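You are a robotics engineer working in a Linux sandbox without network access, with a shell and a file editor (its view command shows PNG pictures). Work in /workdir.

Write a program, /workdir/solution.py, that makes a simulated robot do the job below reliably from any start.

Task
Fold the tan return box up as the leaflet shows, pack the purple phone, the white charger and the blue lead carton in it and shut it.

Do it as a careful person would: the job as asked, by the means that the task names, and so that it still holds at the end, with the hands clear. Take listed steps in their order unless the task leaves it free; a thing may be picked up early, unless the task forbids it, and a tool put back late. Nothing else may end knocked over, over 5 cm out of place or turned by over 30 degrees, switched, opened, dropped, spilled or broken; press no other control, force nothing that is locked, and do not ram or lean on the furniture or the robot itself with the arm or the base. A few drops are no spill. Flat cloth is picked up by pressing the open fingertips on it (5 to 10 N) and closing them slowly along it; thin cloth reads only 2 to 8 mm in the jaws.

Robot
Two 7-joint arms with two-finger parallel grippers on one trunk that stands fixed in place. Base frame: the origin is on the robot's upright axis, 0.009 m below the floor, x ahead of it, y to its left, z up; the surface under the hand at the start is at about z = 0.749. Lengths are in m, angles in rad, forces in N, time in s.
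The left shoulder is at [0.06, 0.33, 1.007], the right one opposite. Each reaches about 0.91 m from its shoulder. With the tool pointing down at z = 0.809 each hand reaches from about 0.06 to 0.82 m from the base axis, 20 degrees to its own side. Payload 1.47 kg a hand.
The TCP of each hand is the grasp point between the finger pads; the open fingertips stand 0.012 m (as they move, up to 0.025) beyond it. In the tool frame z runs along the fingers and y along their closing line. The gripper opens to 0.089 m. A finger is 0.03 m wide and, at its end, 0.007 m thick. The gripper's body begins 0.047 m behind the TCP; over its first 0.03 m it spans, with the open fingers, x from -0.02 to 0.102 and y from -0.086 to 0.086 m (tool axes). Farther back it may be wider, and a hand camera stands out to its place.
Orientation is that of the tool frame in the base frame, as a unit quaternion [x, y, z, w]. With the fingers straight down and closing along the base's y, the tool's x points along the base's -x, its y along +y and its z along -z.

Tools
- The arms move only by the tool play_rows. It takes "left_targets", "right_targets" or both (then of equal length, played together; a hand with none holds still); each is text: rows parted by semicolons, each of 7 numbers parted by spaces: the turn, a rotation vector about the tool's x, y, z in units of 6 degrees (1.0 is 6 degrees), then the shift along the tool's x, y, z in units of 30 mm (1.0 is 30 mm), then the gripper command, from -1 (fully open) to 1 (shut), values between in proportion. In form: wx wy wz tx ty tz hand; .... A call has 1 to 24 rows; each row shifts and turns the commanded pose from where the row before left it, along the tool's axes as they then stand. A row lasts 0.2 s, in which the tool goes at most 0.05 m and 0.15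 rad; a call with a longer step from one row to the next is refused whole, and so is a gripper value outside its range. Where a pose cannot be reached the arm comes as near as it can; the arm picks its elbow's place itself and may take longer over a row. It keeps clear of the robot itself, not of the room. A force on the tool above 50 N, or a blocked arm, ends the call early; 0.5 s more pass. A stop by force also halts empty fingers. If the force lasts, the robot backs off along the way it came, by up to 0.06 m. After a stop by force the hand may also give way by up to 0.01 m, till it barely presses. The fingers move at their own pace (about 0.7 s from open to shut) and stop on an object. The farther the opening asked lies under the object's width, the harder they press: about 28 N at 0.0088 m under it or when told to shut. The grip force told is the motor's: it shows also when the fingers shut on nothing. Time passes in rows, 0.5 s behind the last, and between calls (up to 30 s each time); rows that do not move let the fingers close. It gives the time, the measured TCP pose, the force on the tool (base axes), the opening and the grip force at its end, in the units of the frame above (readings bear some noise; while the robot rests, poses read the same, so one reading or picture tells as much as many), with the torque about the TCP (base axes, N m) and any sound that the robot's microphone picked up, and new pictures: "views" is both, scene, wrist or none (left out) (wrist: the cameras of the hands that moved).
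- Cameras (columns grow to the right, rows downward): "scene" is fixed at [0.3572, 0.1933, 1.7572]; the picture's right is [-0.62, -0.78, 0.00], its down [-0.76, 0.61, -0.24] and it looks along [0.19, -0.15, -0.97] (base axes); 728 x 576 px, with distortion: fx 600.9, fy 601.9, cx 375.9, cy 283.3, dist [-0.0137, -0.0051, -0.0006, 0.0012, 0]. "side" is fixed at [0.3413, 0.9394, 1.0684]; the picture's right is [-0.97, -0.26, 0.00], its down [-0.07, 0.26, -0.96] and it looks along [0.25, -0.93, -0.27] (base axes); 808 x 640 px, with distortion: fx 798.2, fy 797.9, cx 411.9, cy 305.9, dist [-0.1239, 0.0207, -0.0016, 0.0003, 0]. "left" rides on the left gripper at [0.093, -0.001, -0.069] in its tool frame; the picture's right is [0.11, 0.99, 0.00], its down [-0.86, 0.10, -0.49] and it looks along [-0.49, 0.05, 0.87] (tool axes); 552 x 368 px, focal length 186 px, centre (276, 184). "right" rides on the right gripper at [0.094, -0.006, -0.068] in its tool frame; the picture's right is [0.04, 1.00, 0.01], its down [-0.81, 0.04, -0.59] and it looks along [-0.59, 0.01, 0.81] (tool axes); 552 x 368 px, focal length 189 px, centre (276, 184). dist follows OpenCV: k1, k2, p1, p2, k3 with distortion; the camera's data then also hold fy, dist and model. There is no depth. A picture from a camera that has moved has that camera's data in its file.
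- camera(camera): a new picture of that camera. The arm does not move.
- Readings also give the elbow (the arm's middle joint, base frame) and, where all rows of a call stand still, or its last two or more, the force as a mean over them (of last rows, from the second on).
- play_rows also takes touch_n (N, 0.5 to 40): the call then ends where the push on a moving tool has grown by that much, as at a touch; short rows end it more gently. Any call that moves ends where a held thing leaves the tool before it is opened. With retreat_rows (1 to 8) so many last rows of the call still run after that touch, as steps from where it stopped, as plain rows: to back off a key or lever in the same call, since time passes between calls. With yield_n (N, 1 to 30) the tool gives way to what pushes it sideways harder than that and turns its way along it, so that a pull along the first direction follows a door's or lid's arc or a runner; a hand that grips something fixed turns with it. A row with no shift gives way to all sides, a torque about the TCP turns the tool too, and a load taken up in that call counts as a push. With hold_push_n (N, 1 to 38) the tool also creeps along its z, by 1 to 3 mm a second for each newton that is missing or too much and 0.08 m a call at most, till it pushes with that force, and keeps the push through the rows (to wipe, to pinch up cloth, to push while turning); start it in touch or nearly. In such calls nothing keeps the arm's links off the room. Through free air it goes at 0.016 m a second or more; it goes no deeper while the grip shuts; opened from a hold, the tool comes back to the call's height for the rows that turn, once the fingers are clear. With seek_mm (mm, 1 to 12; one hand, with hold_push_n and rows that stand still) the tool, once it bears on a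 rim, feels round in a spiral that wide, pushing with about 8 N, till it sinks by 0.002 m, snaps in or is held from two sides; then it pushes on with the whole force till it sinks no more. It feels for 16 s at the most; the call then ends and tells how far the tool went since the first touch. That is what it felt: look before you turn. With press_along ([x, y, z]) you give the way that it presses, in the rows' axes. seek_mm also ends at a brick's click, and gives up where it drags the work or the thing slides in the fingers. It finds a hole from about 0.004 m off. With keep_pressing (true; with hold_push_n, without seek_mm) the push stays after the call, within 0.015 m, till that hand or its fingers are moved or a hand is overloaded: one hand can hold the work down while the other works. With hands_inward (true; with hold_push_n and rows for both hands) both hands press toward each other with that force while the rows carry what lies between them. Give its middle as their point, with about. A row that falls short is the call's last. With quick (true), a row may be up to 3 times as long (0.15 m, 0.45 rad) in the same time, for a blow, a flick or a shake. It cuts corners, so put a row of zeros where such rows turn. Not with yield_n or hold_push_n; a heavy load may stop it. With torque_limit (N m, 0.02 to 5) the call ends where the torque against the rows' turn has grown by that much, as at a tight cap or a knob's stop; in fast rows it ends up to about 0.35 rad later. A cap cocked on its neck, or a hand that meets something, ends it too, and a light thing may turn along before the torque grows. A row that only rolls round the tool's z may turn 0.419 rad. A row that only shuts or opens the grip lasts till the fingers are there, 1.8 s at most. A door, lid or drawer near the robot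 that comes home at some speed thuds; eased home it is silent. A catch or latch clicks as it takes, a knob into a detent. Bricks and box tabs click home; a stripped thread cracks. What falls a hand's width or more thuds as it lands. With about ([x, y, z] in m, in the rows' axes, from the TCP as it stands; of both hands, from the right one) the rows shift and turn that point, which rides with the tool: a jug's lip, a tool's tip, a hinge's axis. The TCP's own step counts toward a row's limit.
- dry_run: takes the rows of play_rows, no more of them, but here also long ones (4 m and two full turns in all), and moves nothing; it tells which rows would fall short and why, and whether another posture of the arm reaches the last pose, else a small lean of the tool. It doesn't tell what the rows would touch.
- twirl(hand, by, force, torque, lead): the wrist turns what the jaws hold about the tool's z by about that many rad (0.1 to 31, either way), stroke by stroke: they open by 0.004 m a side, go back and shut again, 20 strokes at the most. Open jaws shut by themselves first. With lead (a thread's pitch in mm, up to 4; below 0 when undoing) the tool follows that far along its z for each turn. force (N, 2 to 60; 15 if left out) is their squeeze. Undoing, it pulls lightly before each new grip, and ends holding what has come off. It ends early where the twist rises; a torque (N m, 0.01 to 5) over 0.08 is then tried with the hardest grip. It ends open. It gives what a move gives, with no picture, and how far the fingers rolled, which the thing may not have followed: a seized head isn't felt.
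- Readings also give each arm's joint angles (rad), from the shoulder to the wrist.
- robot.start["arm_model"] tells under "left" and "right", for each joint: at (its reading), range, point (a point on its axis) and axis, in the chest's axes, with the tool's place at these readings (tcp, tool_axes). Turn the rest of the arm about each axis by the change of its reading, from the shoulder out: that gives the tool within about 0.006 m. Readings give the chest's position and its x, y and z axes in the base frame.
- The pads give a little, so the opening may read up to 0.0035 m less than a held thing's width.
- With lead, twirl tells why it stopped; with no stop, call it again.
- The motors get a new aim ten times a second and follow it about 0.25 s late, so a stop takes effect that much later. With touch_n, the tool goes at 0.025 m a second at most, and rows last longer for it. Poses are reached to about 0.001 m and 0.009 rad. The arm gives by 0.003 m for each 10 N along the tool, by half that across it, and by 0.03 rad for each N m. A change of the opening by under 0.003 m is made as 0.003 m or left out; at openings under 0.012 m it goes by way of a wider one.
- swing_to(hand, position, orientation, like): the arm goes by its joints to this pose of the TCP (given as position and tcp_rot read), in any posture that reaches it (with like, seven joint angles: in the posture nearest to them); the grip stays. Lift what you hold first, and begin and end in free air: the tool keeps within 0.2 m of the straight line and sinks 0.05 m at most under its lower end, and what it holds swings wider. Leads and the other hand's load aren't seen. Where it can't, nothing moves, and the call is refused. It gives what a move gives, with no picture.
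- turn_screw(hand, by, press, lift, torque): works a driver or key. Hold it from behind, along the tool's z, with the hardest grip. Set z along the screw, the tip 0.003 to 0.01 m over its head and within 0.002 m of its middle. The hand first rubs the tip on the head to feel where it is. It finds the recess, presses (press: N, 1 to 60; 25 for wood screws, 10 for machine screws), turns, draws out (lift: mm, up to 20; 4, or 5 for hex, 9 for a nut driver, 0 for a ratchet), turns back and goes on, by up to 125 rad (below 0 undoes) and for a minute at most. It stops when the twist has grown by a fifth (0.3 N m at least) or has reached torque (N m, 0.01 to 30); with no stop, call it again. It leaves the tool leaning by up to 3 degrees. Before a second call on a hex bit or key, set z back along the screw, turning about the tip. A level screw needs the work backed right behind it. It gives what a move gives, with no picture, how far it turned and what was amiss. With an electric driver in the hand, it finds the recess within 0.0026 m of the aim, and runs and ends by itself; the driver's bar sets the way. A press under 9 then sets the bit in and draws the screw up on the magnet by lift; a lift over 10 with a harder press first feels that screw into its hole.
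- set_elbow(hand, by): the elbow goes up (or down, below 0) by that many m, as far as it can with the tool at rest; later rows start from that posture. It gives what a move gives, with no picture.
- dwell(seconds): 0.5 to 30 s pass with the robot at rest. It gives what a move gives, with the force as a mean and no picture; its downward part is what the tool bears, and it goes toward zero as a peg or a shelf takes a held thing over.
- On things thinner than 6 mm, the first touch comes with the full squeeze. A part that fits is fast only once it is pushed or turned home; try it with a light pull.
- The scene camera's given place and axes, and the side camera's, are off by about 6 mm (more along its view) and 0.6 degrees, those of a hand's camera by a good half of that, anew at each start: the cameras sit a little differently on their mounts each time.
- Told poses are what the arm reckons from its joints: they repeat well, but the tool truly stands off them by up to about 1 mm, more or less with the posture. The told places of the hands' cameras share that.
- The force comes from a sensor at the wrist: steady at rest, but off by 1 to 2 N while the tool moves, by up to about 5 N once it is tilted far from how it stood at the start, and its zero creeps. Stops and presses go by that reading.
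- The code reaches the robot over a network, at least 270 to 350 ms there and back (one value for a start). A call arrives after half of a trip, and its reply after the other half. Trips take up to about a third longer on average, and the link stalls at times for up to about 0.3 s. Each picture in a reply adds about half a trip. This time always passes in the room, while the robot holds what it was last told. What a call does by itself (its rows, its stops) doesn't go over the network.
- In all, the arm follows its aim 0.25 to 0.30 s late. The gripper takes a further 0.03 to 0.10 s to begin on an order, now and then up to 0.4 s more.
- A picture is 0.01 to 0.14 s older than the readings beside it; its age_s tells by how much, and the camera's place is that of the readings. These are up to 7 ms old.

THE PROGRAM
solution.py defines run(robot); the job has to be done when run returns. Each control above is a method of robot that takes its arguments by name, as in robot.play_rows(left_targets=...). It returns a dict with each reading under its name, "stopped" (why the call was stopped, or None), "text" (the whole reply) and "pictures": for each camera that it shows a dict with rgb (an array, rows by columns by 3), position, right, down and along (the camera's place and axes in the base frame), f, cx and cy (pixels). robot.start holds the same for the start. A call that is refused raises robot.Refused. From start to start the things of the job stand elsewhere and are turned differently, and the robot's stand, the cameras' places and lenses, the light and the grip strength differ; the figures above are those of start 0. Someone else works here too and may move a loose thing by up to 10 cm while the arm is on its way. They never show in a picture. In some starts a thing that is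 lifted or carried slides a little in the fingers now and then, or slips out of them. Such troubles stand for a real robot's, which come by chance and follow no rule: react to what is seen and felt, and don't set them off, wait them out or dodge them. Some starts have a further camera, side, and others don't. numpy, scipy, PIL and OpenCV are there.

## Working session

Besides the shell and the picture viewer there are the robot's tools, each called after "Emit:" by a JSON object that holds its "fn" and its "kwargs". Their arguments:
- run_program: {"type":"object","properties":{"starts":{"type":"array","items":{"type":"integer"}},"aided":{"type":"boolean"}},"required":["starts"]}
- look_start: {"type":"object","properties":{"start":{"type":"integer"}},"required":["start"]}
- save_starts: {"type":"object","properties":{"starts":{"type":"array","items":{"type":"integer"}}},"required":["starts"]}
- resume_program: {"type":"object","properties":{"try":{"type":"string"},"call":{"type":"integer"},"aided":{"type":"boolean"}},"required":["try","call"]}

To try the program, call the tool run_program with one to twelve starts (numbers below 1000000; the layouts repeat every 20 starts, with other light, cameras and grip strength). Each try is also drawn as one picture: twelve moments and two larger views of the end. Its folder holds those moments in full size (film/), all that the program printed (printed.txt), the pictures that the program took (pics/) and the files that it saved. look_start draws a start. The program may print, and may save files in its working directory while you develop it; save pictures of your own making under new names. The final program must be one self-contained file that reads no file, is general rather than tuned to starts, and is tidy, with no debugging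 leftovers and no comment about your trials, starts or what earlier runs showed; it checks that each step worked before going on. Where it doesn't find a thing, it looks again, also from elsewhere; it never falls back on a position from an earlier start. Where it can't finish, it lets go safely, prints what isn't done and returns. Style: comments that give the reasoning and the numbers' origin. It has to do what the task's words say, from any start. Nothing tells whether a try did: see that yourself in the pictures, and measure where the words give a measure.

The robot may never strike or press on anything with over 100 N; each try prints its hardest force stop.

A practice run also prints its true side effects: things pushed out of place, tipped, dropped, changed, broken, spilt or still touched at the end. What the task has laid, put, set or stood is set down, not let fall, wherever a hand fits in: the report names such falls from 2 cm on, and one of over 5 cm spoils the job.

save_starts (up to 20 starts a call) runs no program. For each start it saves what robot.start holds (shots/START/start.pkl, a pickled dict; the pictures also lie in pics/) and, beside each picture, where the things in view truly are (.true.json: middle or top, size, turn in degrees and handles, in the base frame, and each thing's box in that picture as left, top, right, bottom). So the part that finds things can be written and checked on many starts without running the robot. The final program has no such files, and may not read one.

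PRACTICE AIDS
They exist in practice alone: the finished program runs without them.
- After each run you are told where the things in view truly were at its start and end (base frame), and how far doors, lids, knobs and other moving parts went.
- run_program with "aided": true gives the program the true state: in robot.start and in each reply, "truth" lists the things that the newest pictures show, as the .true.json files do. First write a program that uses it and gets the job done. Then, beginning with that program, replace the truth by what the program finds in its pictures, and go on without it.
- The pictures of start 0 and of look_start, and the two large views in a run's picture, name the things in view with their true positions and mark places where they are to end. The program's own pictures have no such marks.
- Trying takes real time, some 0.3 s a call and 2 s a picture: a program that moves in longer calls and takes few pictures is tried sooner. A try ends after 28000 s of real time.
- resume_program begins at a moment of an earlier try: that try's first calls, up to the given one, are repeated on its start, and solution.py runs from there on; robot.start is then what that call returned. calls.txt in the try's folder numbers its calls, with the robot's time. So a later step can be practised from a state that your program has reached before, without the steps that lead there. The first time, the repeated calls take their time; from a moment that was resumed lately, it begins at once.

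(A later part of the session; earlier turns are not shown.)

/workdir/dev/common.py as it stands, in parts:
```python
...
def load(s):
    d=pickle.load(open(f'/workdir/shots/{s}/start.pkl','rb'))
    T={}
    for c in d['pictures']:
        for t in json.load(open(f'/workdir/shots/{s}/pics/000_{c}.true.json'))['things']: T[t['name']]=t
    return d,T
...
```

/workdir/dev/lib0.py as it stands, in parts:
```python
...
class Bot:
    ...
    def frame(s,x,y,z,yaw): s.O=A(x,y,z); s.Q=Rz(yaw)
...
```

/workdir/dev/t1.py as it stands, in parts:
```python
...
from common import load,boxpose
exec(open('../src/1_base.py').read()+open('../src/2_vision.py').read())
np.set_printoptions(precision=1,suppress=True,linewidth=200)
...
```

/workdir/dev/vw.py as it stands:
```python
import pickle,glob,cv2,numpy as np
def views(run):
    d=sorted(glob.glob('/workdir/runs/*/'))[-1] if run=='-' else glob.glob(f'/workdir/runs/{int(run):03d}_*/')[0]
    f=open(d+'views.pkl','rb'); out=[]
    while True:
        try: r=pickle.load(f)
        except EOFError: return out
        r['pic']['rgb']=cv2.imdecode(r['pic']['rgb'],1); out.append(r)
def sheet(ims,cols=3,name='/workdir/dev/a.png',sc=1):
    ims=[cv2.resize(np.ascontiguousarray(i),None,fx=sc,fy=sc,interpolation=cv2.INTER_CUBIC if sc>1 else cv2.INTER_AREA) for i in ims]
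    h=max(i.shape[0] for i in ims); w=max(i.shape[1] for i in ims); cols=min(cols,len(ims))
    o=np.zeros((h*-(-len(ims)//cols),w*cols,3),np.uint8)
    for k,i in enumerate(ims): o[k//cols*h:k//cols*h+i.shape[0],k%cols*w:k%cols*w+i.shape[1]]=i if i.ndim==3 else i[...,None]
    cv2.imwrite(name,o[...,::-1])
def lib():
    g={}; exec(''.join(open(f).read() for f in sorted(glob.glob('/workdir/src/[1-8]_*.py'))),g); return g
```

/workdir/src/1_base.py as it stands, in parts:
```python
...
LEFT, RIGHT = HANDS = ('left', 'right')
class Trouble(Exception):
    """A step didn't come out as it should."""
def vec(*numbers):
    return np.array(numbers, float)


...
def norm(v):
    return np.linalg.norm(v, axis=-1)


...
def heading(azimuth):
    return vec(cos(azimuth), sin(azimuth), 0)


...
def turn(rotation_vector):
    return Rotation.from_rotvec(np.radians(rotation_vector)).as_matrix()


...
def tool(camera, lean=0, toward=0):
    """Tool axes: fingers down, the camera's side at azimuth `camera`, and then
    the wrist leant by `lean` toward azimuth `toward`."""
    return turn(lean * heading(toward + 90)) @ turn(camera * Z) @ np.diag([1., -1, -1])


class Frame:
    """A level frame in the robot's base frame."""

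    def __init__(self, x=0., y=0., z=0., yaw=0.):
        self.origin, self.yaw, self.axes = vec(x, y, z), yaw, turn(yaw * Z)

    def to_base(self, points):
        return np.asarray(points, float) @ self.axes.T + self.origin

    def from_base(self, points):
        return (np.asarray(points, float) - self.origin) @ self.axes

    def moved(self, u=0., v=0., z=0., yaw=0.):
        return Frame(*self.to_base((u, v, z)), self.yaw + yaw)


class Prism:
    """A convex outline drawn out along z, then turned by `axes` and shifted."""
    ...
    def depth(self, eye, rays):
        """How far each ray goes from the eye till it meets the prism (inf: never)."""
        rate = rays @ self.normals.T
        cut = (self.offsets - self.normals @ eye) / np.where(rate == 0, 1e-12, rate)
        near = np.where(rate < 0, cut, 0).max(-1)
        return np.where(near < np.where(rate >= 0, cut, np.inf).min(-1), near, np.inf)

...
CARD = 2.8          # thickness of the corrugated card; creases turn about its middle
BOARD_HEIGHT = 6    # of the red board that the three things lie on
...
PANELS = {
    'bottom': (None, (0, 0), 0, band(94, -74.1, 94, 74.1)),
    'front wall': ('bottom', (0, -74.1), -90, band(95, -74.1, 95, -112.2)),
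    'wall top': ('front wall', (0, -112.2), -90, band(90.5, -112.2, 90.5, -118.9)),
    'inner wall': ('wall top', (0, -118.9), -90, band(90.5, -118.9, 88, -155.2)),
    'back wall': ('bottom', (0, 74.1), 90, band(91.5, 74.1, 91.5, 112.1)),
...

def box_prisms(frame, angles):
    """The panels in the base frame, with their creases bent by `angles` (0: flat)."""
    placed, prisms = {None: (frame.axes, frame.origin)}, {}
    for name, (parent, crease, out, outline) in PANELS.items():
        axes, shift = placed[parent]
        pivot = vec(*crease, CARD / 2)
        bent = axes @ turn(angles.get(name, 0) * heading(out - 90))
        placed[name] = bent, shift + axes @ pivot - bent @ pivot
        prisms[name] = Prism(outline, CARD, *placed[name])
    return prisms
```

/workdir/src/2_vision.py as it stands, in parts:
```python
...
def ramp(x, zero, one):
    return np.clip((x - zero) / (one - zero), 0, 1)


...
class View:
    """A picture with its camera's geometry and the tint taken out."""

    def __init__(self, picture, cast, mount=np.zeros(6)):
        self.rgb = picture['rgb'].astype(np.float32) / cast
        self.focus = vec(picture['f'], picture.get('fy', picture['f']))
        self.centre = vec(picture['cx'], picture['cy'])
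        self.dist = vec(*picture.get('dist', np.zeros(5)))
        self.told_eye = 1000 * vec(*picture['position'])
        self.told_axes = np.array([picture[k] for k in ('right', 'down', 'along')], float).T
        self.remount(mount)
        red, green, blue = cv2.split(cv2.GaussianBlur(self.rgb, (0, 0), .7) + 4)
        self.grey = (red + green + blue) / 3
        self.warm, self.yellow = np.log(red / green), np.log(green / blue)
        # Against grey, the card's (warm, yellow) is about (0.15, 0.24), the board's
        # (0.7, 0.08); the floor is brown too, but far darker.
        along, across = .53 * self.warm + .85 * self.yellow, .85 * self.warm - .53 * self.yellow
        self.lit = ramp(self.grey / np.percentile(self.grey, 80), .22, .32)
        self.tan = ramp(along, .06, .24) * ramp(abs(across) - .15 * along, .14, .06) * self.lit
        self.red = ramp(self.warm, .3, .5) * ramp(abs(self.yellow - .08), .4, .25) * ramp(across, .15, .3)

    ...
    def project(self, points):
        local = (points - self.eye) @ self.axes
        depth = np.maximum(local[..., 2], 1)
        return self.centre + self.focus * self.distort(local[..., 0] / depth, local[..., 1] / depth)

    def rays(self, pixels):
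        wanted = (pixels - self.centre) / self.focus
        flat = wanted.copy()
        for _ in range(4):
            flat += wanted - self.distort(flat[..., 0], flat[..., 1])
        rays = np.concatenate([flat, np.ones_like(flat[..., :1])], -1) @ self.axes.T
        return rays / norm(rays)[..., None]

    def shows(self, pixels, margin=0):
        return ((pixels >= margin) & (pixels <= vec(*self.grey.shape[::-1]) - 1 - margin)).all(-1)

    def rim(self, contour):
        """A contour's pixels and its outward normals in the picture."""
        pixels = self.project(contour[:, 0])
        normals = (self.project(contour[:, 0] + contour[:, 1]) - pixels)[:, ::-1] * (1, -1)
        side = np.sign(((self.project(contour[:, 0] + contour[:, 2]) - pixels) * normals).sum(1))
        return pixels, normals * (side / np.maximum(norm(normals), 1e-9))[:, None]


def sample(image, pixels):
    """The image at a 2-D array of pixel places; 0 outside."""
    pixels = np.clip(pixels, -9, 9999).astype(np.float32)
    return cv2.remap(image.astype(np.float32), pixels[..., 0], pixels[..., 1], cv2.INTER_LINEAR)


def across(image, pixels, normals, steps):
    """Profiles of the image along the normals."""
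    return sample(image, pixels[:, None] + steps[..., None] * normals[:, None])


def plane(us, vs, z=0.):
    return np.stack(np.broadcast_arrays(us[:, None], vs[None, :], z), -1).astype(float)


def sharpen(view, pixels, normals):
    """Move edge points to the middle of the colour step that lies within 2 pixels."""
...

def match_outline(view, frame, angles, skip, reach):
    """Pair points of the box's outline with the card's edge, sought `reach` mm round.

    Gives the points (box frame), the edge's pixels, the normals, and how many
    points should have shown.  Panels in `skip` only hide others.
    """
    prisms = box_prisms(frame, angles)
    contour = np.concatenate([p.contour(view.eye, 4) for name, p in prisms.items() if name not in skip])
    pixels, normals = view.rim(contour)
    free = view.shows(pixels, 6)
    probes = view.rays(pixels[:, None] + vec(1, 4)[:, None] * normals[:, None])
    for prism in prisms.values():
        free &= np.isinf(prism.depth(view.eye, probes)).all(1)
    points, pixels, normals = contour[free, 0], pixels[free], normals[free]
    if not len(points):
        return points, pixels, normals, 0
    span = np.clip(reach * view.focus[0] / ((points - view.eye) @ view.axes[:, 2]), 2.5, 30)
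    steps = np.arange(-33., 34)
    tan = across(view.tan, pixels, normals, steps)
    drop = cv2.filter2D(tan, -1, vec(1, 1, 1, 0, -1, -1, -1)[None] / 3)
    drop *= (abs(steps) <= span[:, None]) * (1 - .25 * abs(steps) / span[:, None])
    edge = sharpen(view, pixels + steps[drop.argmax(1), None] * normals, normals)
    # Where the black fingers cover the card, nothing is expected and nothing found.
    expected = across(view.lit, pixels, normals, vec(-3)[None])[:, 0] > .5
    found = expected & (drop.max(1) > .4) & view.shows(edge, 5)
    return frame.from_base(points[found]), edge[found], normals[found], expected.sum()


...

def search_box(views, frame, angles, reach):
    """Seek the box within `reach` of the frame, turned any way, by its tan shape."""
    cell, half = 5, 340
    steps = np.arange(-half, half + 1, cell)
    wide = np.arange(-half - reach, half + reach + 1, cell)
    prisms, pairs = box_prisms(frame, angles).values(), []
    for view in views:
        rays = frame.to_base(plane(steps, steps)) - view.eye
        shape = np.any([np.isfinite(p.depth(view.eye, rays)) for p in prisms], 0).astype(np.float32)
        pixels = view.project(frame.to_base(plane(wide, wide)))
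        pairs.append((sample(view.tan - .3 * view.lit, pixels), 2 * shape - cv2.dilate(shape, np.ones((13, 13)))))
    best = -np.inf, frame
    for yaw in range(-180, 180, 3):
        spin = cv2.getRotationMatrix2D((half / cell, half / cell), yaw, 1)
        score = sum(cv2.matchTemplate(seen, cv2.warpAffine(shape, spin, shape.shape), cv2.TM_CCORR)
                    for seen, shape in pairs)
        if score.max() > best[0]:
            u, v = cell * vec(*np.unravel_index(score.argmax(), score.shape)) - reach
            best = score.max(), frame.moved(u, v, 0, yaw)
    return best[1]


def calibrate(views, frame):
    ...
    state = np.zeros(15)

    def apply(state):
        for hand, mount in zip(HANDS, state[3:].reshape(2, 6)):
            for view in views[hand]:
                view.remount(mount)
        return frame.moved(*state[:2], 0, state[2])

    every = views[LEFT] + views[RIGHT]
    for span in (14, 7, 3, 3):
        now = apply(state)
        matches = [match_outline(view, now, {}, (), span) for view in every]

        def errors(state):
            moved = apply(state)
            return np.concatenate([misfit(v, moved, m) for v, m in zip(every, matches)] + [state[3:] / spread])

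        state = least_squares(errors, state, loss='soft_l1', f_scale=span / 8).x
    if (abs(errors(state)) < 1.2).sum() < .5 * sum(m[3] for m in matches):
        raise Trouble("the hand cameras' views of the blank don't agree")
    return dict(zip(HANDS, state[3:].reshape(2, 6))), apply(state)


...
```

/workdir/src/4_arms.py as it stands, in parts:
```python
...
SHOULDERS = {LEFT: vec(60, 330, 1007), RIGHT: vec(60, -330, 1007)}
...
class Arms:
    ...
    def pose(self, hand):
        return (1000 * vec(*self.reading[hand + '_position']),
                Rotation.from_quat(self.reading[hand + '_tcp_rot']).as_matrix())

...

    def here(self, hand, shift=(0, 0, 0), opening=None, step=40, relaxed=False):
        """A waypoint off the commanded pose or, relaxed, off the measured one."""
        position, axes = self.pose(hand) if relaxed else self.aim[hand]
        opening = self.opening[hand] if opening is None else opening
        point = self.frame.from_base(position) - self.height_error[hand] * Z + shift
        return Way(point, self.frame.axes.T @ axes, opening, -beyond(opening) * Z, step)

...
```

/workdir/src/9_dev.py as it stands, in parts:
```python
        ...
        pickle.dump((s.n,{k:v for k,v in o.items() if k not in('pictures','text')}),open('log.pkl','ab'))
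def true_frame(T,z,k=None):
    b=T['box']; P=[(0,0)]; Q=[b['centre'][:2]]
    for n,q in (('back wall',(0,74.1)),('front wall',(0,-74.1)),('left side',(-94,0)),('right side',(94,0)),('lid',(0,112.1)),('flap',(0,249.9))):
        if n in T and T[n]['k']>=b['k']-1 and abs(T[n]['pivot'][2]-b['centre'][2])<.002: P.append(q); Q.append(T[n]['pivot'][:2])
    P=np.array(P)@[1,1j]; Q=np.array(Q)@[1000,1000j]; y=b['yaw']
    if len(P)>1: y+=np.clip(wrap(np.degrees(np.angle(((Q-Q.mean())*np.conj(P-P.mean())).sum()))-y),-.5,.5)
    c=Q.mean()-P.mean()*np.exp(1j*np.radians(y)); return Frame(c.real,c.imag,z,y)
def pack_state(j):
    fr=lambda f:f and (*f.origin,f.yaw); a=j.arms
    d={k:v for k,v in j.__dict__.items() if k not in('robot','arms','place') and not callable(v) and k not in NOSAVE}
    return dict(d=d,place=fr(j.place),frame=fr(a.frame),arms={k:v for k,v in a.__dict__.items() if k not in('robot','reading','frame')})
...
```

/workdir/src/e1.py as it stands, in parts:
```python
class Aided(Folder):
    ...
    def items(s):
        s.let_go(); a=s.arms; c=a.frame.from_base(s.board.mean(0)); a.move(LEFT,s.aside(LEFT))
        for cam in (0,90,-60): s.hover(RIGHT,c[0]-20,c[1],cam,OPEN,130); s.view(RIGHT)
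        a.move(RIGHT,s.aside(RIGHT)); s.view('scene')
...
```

View /workdir/dev/a.png

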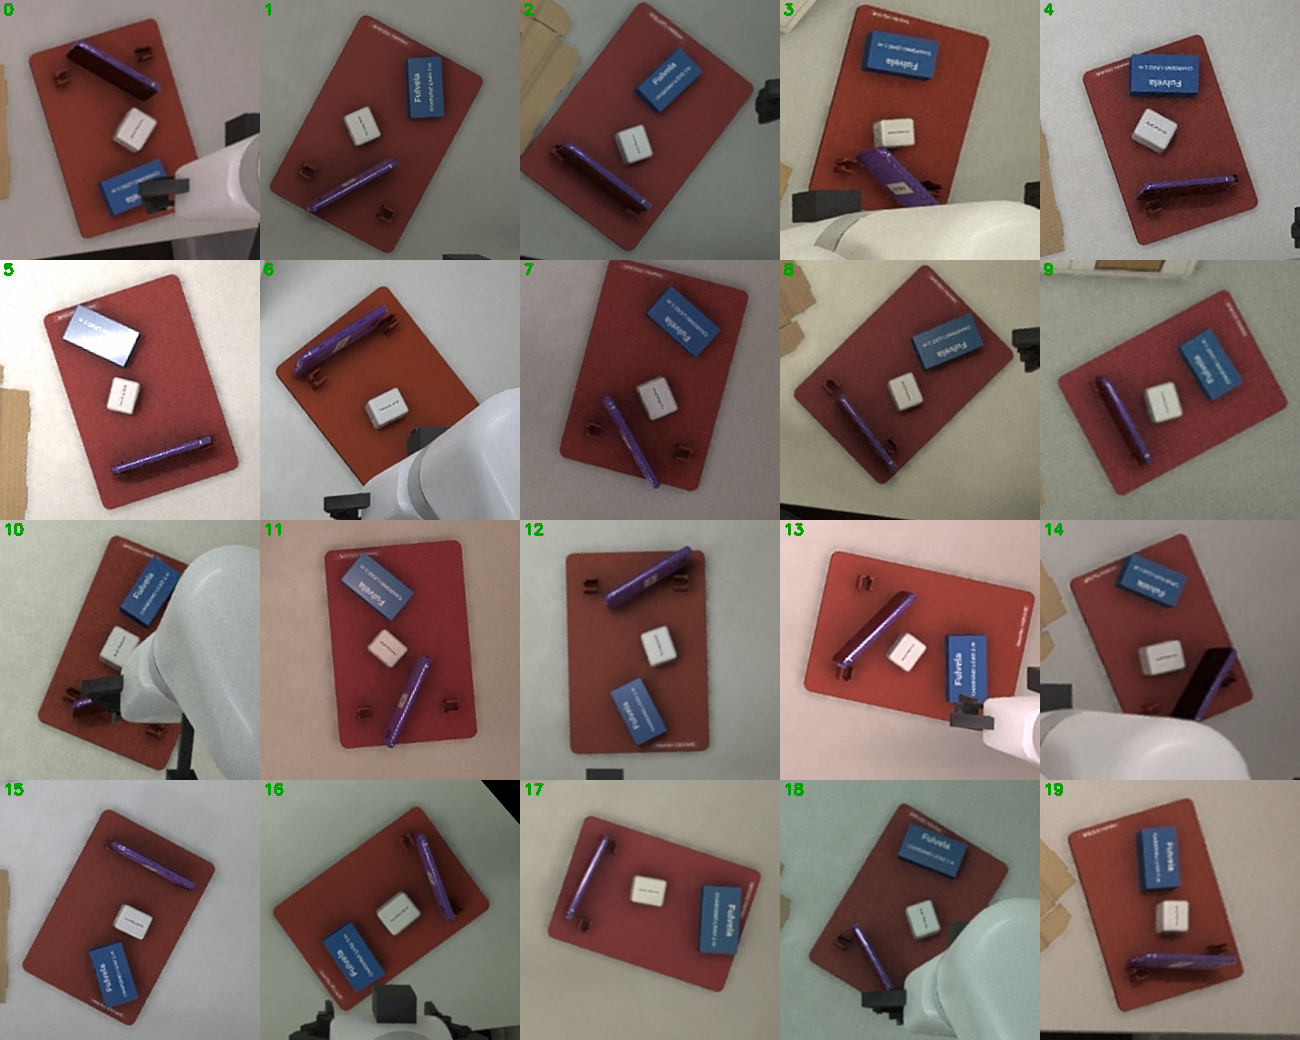

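```bash
cd /workdir && cat > src/3_things.py <<'E'
# ---------------------------------------------------------------- seeing the three things

# Usual length, width and thickness; each thing may be some percent larger or smaller as a whole.
SIZES = {'phone': (124, 58, 8.5), 'charger': (44, 36.5, 22), 'carton': (82, 46.5, 18)}
EDGE_RADII = {'phone': 4, 'charger': 4, 'carton': 1}
COMPASS = np.array([heading(angle)[:2] for angle in range(0, 360, 10)]).T


def rectangle(length, width):
    return vec((-1, -1, 0), (1, -1, 0), (1, 1, 0), (-1, 1, 0)) * (length / 2, width / 2, 0)


class Thing:
    """A block with its measure number `up` upright.  `frame` lies under its
    middle, with x along its longer level side."""

    def __init__(self, name, up, frame, scale=1.):
        self.name, self.up, self.frame, self.scale = name, up, frame, scale
        size = scale * vec(*SIZES[name])
        (self.length, self.width), self.height = np.delete(size, up), size[up]

    def outline(self):
        return self.frame.to_base(rectangle(self.length, self.width))

    def extents(self, view):
        """How far its image reaches in each direction of the compass."""
        radius = EDGE_RADII[self.name]
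        core = rectangle(self.length - 2 * radius, self.width - 2 * radius)
        corners = self.frame.to_base(np.r_[core + radius * Z, core + (self.height - radius) * Z])
        rounding = radius * view.focus[0] / np.maximum((corners - view.eye) @ view.axes[:, 2], 1)
        return (view.project(corners) @ COMPASS + rounding[:, None]).max(0)


def filled(view, pixels):
    mask = np.zeros(view.grey.shape, np.uint8)
    return cv2.fillConvexPoly(mask, cv2.convexHull(np.clip(pixels, -9999, 9999).round().astype(np.int32)), 1)


def thing_mask(view, name, grounds):
    """The pixels that may be the thing.  The white charger shows by its colour
    only before the `grounds`, the outlines of the board and the box."""
    if name == 'phone':
        mask = (view.yellow < -.33) & (view.warm > .08) & (view.rgb[..., 2] > .14 * view.white)
    elif name == 'carton':
        mask = (view.warm + view.yellow < -.25) & (view.warm < -.03) & (view.rgb[..., 2] > .14 * view.white)
    else:
        ground = cv2.erode(np.max([filled(view, view.project(g)) for g in grounds], 0), np.ones((7, 7)))
        mask = (ground > 0) & (abs(view.warm - .03) < .1) & (abs(view.yellow) < .09) & (view.lit > .9)
        mask = cv2.morphologyEx(mask.astype(np.uint8), cv2.MORPH_OPEN, np.ones((5, 5)))
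    return cv2.medianBlur(mask.astype(np.uint8), 3)


def patch_extents(view, mask, middle, radius):
    """The extents of the largest patch round the line of sight to a point, or None."""
    rows, columns = np.nonzero(mask)
    pixels = np.c_[columns, rows]
    labels = cv2.connectedComponents(cv2.dilate(mask, np.ones((3, 3))))[1][rows, columns]
    near = norm(np.cross(view.rays(pixels), middle - view.eye)) < radius
    if near.sum() < 30:
        return None
    return (pixels[labels == np.bincount(labels[near]).argmax()] @ COMPASS).max(0) + .4


def fit_thing(views, grounds, guesses, free_size=True):
    """The block that best explains the patches, or None where none does.

    Glare, the phone's black screen and things in front take bites out of a
    patch, so extents that disagree count for little.
    """
    name, middle = guesses[0].name, guesses[0].frame.to_base(12 * Z)
    seen = [(view, patch_extents(view, thing_mask(view, name, grounds), middle, SIZES[name][0] / 2)) for view in views]
    seen = [pair for pair in seen if pair[1] is not None]
    if len(seen) < 1 + free_size:
        return None

    def changed(guess, change):
        return Thing(name, guess.up, guess.frame.moved(*change[:4]), guess.scale + change[4] / 100)

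    def errors(change, guess):
        thing = changed(guess, change)
        return np.concatenate([thing.extents(view) - extents for view, extents in seen]
                              + [change[[2, 4]] * (.25 if free_size else 20)])

    fits = []
    for guess in guesses:
        rough = least_squares(errors, np.zeros(5), loss='soft_l1', max_nfev=15, args=(guess,))
        fits.append((least_squares(errors, rough.x, loss='cauchy', max_nfev=15, args=(guess,)), guess))
    fit, guess = min(fits, key=lambda pair: pair[0].cost)
    thing = changed(guess, fit.x)
    return thing if np.mean(abs(fit.fun) < 2) > .55 and abs(thing.scale - 1) < .17 else None


def find_thing(views, name, grounds, table):
    """Seek a thing where the views agree on its colour, round the frame `table`."""
    steps = np.arange(-400., 400, 4)
    points = table.to_base(plane(steps, steps, BOARD_HEIGHT + 12))
    votes = sum(np.sqrt(cv2.blur(sample(thing_mask(view, name, grounds), view.project(points)), (9, 9)).clip(0))
                for view in views)
    for _ in range(3):
        spot = points[np.unravel_index(votes.argmax(), votes.shape)]
        thing = fit_thing(views, grounds, [Thing(name, up, Frame(*spot - 12 * Z, yaw)) for yaw in (0, 45, 90, 135)
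                                           for up in range(3) if SIZES[name][up] < 60])
        if thing:
            return thing
        votes[norm(points - spot) < 50] = 0
    return None


E
python3 - <<'E'
import re
p='/workdir/src/2_vision.py'; s=open(p).read()
s=s.replace("        self.lit = ramp(self.grey / np.percentile(self.grey, 80), .22, .32)\n","        self.white = np.percentile(self.grey, 80)\n        self.lit = ramp(self.grey / self.white, .22, .32)\n")
open(p,'w').write(s)
E
cat > dev/t2.py <<'E'
import sys,time; from vw import *
globals().update(lib()); np.set_printoptions(precision=1,suppress=True)
R=[v for v in views(52) if 'items' in v['where']][:3]; V=[View(r['pic'],r['cast'],r['mounts'][r['cam']]) for r in R]; r=R[-1]; fr=Frame(*r['frame']); board=r['board'].copy(); board[:,2]=fr.origin[2]+6
ims=[cv2.resize(x['pic']['rgb'],None,fx=1,fy=1) for x in R]
for n,tn in (('phone','purple phone'),('charger','white charger'),('carton','blue lead carton')):
  for sel in ([0,1,2],[0,1],[0,2],[1,2]):
    t0=time.time(); t=find_thing([V[i] for i in sel],n,[board],Frame(*board.mean(0)-6*Z)); T=r['T'][tn]
    print(n,sel,t and (t.frame.origin-(*vec(*T['centre'][:2])*1000,T['foot_top_z'][0]*1000),vec(t.frame.yaw,T['yaw']),t.up,vec(t.length,t.width,t.height)),T['size'],'%.1fs'%(time.time()-t0))
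  for v,im in zip(V,ims): cv2.drawContours(im,cv2.findContours(thing_mask(v,n,[board]),cv2.RETR_LIST,1)[0],-1,{'phone':(255,0,255),'charger':(0,255,0),'carton':(0,255,255)}[n],1)
sheet(ims,3)
E
cd dev && python3 t2.py
```

```text
phone [0, 1, 2] (array([-1. , -0.2, -3.2]), array([ 95.1, 151. ]), 1, array([112.6,   7.7,  52.7])) [0.054, 0.116, 0.008] 0.2s
phone [0, 1] (array([-0.9, -0.1, -2.8]), array([ 95.5, 151. ]), 1, array([112.5,   7.7,  52.6])) [0.054, 0.116, 0.008] 0.1s
phone [0, 2] (array([-1.1, -0.2, -3.6]), array([-85.6, 151. ]), 1, array([112.7,   7.7,  52.7])) [0.054, 0.116, 0.008] 0.1s
phone [1, 2] (array([-1. , -0.3, -3.2]), array([ 95.2, 151. ]), 1, array([112.7,   7.7,  52.7])) [0.054, 0.116, 0.008] 0.1s
charger [0, 1, 2] (array([-0.4,  0.4,  3.8]), array([61.3, 61. ]), 2, array([44. , 36.5, 22. ])) [0.047, 0.038, 0.024] 0.2s
charger [0, 1] (array([-0.4,  0.2,  3.4]), array([61.7, 61. ]), 2, array([44.3, 36.7, 22.2])) [0.047, 0.038, 0.024] 0.2s
charger [0, 2] (array([-0.2,  0.5,  4.2]), array([61.3, 61. ]), 2, array([43.8, 36.4, 21.9])) [0.047, 0.038, 0.024] 0.2s
charger [1, 2] (array([-0.6,  0.7,  4.8]), array([60.3, 61. ]), 2, array([43.4, 36. , 21.7])) [0.047, 0.038, 0.024] 0.2s
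carton [0, 1, 2] (array([-1.1,  0.6,  0.4]), array([88.9, 89. ]), 2, array([83.6, 47.4, 18.4])) [0.087, 0.049, 0.018] 0.2s
carton [0, 1] (array([-1.3,  0.7,  1.1]), array([88.9, 89. ]), 2, array([83.5, 47.4, 18.3])) [0.087, 0.049, 0.018] 0.1s
carton [0, 2] (array([-1.3,  0.5,  0.4]), array([88.8, 89. ]), 2, array([83.8, 47.5, 18.4])) [0.087, 0.049, 0.018] 0.1s
carton [1, 2] (array([-0.8,  0.9,  0. ]), array([89.1, 89. ]), 2, array([83.2, 47.2, 18.3])) [0.087, 0.049, 0.018] 0.1s
```

View /workdir/dev/a.png

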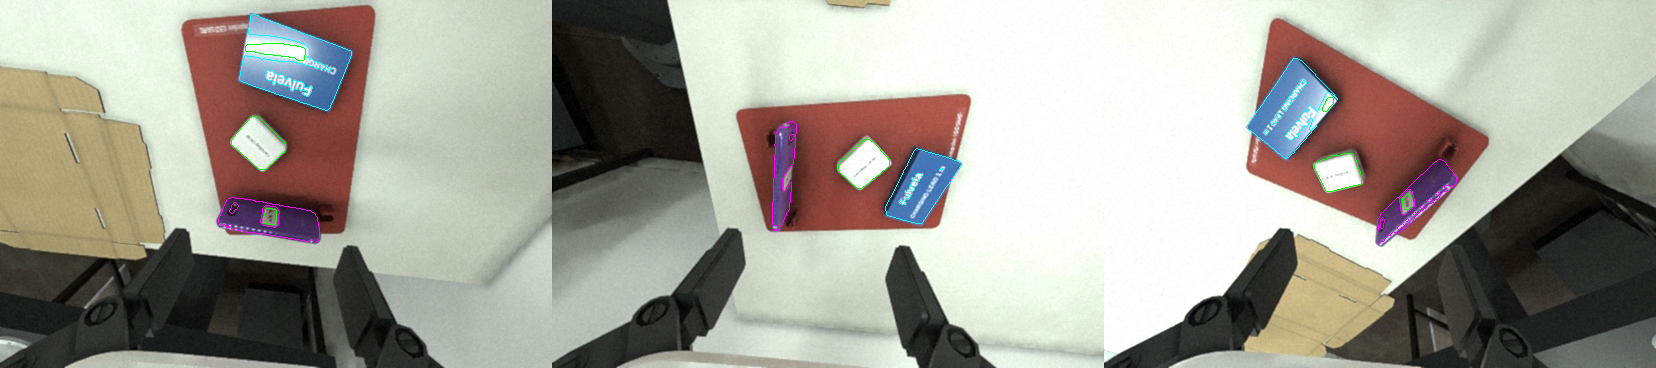

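```bash
cd /workdir/dev && cat > t3.py <<'E'
from vw import *; from common import load
globals().update(lib())
def left(p,A,hand=RIGHT):
    arm=p-247*A[:,2]-SHOULDERS[hand]; al=arm@A[:,2]; return 649-np.hypot(al,norm(arm-al*A[:,2])-76)
for s in range(20):
    d,T=load(s)
    for n in ('blue lead carton','white charger','purple phone'):
        t=T[n]; c=vec(*t['centre'])*1000; c[2]=t['foot_top_z'][0]*1000+6+20+(32 if 'ph' in n else 0)
        if left(c,tool(0))>25: continue
        out=[]
        for off in (0,12):
            best=None
            for r in range(-20,21,2):
                for p in range(-32,33,4):
                    A=tool(t['yaw'])@turn(r*X)@turn(p*Y)
                    cc=c+off*heading(t['yaw'])*np.sign(heading(t['yaw'])@(SHOULDERS[RIGHT]-c))
                    if left(cc,A)>6 and (best is None or 2.5*abs(r)+abs(p)<best[0]): best=(2.5*abs(r)+abs(p),r,p)
            out.append(best)
        print(s,n,c,'slack %.0f'%left(c,tool(0)),out)
E
python3 t3.py
```

```text
4 blue lead carton [ 799. -127.  765.] slack -41 [(30.0, -12, 0), (29.0, -10, 4)]
5 blue lead carton [778. -87. 777.] slack -33 [(16.0, 0, 16), (12.0, 0, 12)]
11 blue lead carton [ 765. -123.  776.] slack -10 [(8.0, 0, 8), (4.0, 0, 4)]
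12 purple phone [ 765. -201.  800.] slack 7 [(0.0, 0, 0), (0.0, 0, 0)]
```

```bash
cd /workdir && python3 - <<'E'
import re
def sub(p,a,b):
    s=open(p).read(); assert s.count(a)==1,(p,a,s.count(a)); open(p,'w').write(s.replace(a,b))
def between(p,a,b,new):
    s=open(p).read(); i=s.index(a); j=s.index(b,i) if b else len(s); open(p,'w').write(s[:i]+new+s[j:])
open('/workdir/dev/ed.py','w').write('''def P(k):
    import glob; return glob.glob(f'/workdir/src/{k}*.py')[0]
def sub(k,a,b):
    p=P(k); s=open(p).read(); assert s.count(a)==1,(p,a,s.count(a)); open(p,'w').write(s.replace(a,b))
def between(k,a,b,new):
    p=P(k); s=open(p).read(); i=s.index(a); j=s.index(b,i) if b else len(s); open(p,'w').write(s[:i]+new+s[j:])
''')
between('src/1_base.py','def box_prisms',None,'''def place_panels(frame, angles):
    """Each panel's turn and shift from the flat pattern into the base frame, with
    the creases bent by `angles` (left out: flat)."""
    placed = {}
    for name, (parent, crease, out, _) in PANELS.items():
        axes, shift = placed[name] = placed.get(parent, (frame.axes, frame.origin))
        if name in angles:
            pivot, bent = vec(*crease, CARD / 2), axes @ turn(angles[name] * heading(out - 90))
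            placed[name] = bent, shift + axes @ pivot - bent @ pivot
    return placed


def box_prisms(frame, angles):
    return {name: Prism(PANELS[name][3], CARD, *placing) for name, placing in place_panels(frame, angles).items()}


''')
sub('src/1_base.py','class Frame:','''def rectangle(length, width):
    return vec((-1, -1, 0), (1, -1, 0), (1, 1, 0), (-1, 1, 0)) * (length / 2, width / 2, 0)


class Frame:''')
between('src/3_things.py','def rectangle','class Thing','')
sub('src/3_things.py','.max(0) + .4','.max(0) + 1.3')
sub('src/3_things.py','(view.lit > .9)','(view.lit > 0)')
p='src/2_vision.py'
sub(p,'''    def __init__(self, picture, cast, mount=np.zeros(6)):
        self.rgb = picture['rgb'].astype(np.float32) / cast
''','''    def __init__(self, picture, cast, mount=np.zeros(6), blockers=()):
        self.rgb, self.blockers = picture['rgb'].astype(np.float32) / cast, list(blockers)
''')
between(p,'def match_outline','def search_box','''def covered(view, prisms, rays):
    return np.any([np.isfinite(prism.depth(view.eye, rays)) for prism in prisms], 0)


class Match:
    """Points of the box's outline, paired with the card's edge as sought `reach` mm round them."""

    def __init__(self, view, frame, angles, reach):
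        prisms = box_prisms(frame, angles)
        contours = [prism.contour(view.eye, 4) for prism in prisms.values()]
        contour, panel = np.concatenate(contours), np.repeat(range(len(PANELS)), [len(c) for c in contours])
        pixels, normals = view.rim(contour)
        probes = view.rays(pixels[:, None] + vec(1, 4)[:, None] * normals[:, None])
        # Where the black fingers or the other hand cover the card, no edge is expected.
        expected = (view.shows(pixels, 6) & ~covered(view, [*prisms.values(), *view.blockers], probes).any(1)
                    & (across(view.lit, pixels, normals, vec(-3)[None])[:, 0] > .5))
        span = np.clip(reach * view.focus[0] / abs((contour[:, :1] - view.eye) @ view.axes[:, 2]), 2.5, 30)
        steps = np.arange(-33., 34)
        drop = cv2.filter2D(across(view.tan, pixels, normals, steps), -1, vec(1, 1, 1, 0, -1, -1, -1)[None] / 3)
        drop *= (abs(steps) <= span) * (1 - .25 * abs(steps) / span)
        edge = sharpen(view, pixels + steps[drop.argmax(1), None] * normals, normals)
        found = expected & (drop.max(1) > .4) & view.shows(edge, 5)
        self.view, self.expected, self.panel = view, expected.sum(), panel[found]
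        self.edge, self.normals = edge[found], normals[found]
        axes, shifts = self.placings(place_panels(frame, angles))
        self.flat = np.einsum('nij,ni->nj', axes, contour[found, 0] - shifts)

    def placings(self, placed):
        return [np.array(part)[self.panel] for part in zip(*placed.values())]

    def misfit(self, placed):
        """In pixels, with the panels placed so."""
        axes, shifts = self.placings(placed)
        points = np.einsum('nij,nj->ni', axes, self.flat) + shifts
        return ((self.view.project(points) - self.edge) * self.normals).sum(1)


def fit_box(views, frame, angles, loose=(), reach=12, free_z=False):
    """Fit the box's place and its bent creases to its outline; None where the outline
    doesn't bear them out.  Creases not in `loose` are known to about a degree."""
    stiffness = np.r_[[.02] * 4, [.05 if name in loose else .7 for name in angles]]
    state = np.zeros(len(stiffness))

    def box(state):
        return frame.moved(*state[:4] * (1, 1, free_z, 1)), dict(zip(angles, state[4:] + list(angles.values())))

    def errors(state, matches):
        placed = place_panels(*box(state))
        return np.concatenate([match.misfit(placed) for match in matches] + [stiffness * state])

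    for span in (reach, reach / 2, 3, 3):
        matches = [Match(view, *box(state), span) for view in views]
        state = least_squares(errors, state, loss='cauchy', f_scale=max(.7, span / 4), max_nfev=12, args=(matches,)).x
    rest = errors(state, matches)
    good = abs(rest) < (3 if free_z else 1.5)
    # Edges that all run one way would agree with a box that has slid along them.
    slopes = np.array([errors(state + step, matches) - rest for step in np.eye(len(state))[[0, 1, 3]]])[:, good]
    doubt = np.sqrt(np.diag(np.linalg.inv(slopes @ slopes.T + 1e-6 * np.eye(3))))
    if good.sum() < max(30, .45 * sum(match.expected for match in matches)) or doubt.max() > .8:
        return None
    return box(state)


def likeliest(views, frame, choices):
    """Of several sets of angles, the one whose shape covers most card and least else."""
    scores = np.zeros(len(choices))
    for view in views:
        pixels = plane(*[np.arange(0, count, 3) for count in view.grey.shape[::-1]])[..., :2]
        rays, covers = view.rays(pixels), {}
        evidence = sample(view.tan - view.lit / 2, pixels) * ~covered(view, view.blockers, rays)
        for k, angles in enumerate(choices):
            prisms = {prism.low.tobytes(): prism for prism in box_prisms(frame, angles).values()}
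            covers.update({key: covered(view, [prisms[key]], rays) for key in prisms.keys() - covers.keys()})
            scores[k] += evidence[np.any([covers[key] for key in prisms], 0)].sum()
    return choices[scores.argmax()]


''')
sub(p,'''        rays = frame.to_base(plane(steps, steps)) - view.eye
        shape = np.any([np.isfinite(p.depth(view.eye, rays)) for p in prisms], 0).astype(np.float32)
''','''        shape = covered(view, prisms, frame.to_base(plane(steps, steps)) - view.eye).astype(np.float32)
''')
between(p,'    every = views[LEFT]','        raise Trouble("the hand cameras','''    def errors(state, matches):
        placed = place_panels(apply(state), {})
        return np.concatenate([match.misfit(placed) for match in matches] + [state[3:] / spread])

    for span in (14, 7, 3, 3):
        matches = [Match(view, apply(state), {}, span) for view in views[LEFT] + views[RIGHT]]
        state = least_squares(errors, state, loss='soft_l1', f_scale=span / 8, args=(matches,)).x
    if (abs(errors(state, matches)) < 1.2).sum() < .5 * sum(match.expected for match in matches):
''')
p='src/4_arms.py'
sub(p,'''    def here(self''','''    def body(self, hand):
        """The hand behind its fingers, with its camera and the wrist."""
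        position, axes = self.pose(hand)
        return Prism(rectangle(180, 100)[:, :2] + (25, 0), 290, axes, position - 320 * axes[:, 2])

    def here(self''')
E
cat > dev/t4.py <<'E'
import sys,time; from vw import *
globals().update(lib()); np.set_printoptions(precision=1,suppress=True,linewidth=200)
src=open('/workdir/src/9_dev.py').read(); exec(src[src.index('def true_frame'):src.index('def pack_state')])
def mk(r):
    o=LEFT if r['cam']==RIGHT else RIGHT; p,A,_=r['poses'][o]
    return View(r['pic'],r['cast'],r['mounts'].get(r['cam'],np.zeros(6)),[Prism(rectangle(180,100)[:,:2]+(25,0),290,A,p-320*A[:,2])])
def pairs(run):
    R=views(run); return [(a,b) for a,b in zip(R,R[1:]) if a['where'].startswith('look') and a['cam']=='left' and b['cam']=='right']
def draw(r,v,f,ang):
    im=r['pic']['rgb'].copy(); im=cv2.resize(im,None,fx=1.5,fy=1.5); m=Match(v,f,ang,3); e=m.misfit(place_panels(f,ang))
    for p in box_prisms(f,ang).values():
        for q in v.project(p.contour(v.eye,4)[:,0]):
            if abs(q).max()<999: cv2.circle(im,tuple((q*1.5+.25).round().astype(int)),0,(0,0,255),-1)
    for q,x in zip(m.edge,e): cv2.circle(im,tuple((q*1.5+.25).round().astype(int)),1,(0,255,0) if abs(x)<1.5 else (255,0,0),-1)
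    return im
if __name__=='__main__':
  for a,b in pairs(52):
    V=[mk(a),mk(b)]; T=b['T']; fr=Frame(*b['frame']); t=true_frame(T,fr.origin[2]); true={n:x['now'] for n,x in T.items() if 'now' in x and abs(x['now'])>3}
    t0=time.time()
    if not a['mounts']: f=fit_box(V[:1],fr,{},free_z=True)
    else:
        ang=dict(true)
        for n in ('right side','left side'):
            ang=likeliest(V,fr,[ang|{n:x} for x in range(0,110,10)])
        f=fit_box(V,fr,ang,('right side','left side'))
    print(a['n'],a['where'],f and (t.from_base(f[0].origin)[:2],round(f[0].yaw-t.yaw,2),{n:(round(x),true.get(n,0)) for n,x in f[1].items() if 'side' in n}),'%.1fs'%(time.time()-t0))
  print(sorted(T))
E
cd dev; python3 t4.py
```

```text
11 look<slide (array([0.8, 2.3]), np.float64(-0.09), {}) 0.1s
18 look<slide (array([1. , 2.4]), np.float64(-0.12), {}) 0.1s
52 look<hold<fold_side (array([-0.5,  0.7]), np.float64(0.13), {'right side': (-2, 0), 'left side': (2, 0)}) 0.7s
56 look<bend<fold_side (array([-0.3, -0.8]), np.float64(-0.01), {'right side': (-1, 0), 'left side': (1, 0)}) 0.7s
71 look<measure<fold_side (array([ 0.1, -0.8]), np.float64(-0.05), {'right side': (88, 87.1), 'left side': (1, 0)}) 0.7s
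74 look<bend<fold_side (array([-0.4, -0.6]), np.float64(0.17), {'right side': (88, 87.1), 'left side': (1, 0)}) 0.7s
89 look<measure<fold_side (array([-0.3, -0.9]), np.float64(0.04), {'left side': (89, 87.9), 'right side': (88, 87.0)}) 0.8s
100 look<measure<fold_back_ears (array([-0.3, -0.5]), np.float64(-0.01), {'left side': (79, 77.6), 'right side': (82, 80.6)}) 0.7s
104 look<hold<fold_front_ears (array([-1.4, -0.7]), np.float64(0.18), {'left side': (79, 77.6), 'right side': (81, 80.6)}) 0.7s
108 look<fold_front_ears (array([-0.8,  0.5]), np.float64(-0.07), {'left side': (79, 77.6), 'right side': (82, 80.6)}) 0.8s
['back wall', 'blue lead carton', 'box', 'flap', 'front wall', 'inner wall', 'inside', 'left back ear', 'left front ear', 'left side', 'left wing', 'lid', 'purple phone', 'red job board', 'right back ear', 'right front ear', 'right side', 'right wing', 'wall top', 'white charger']
```

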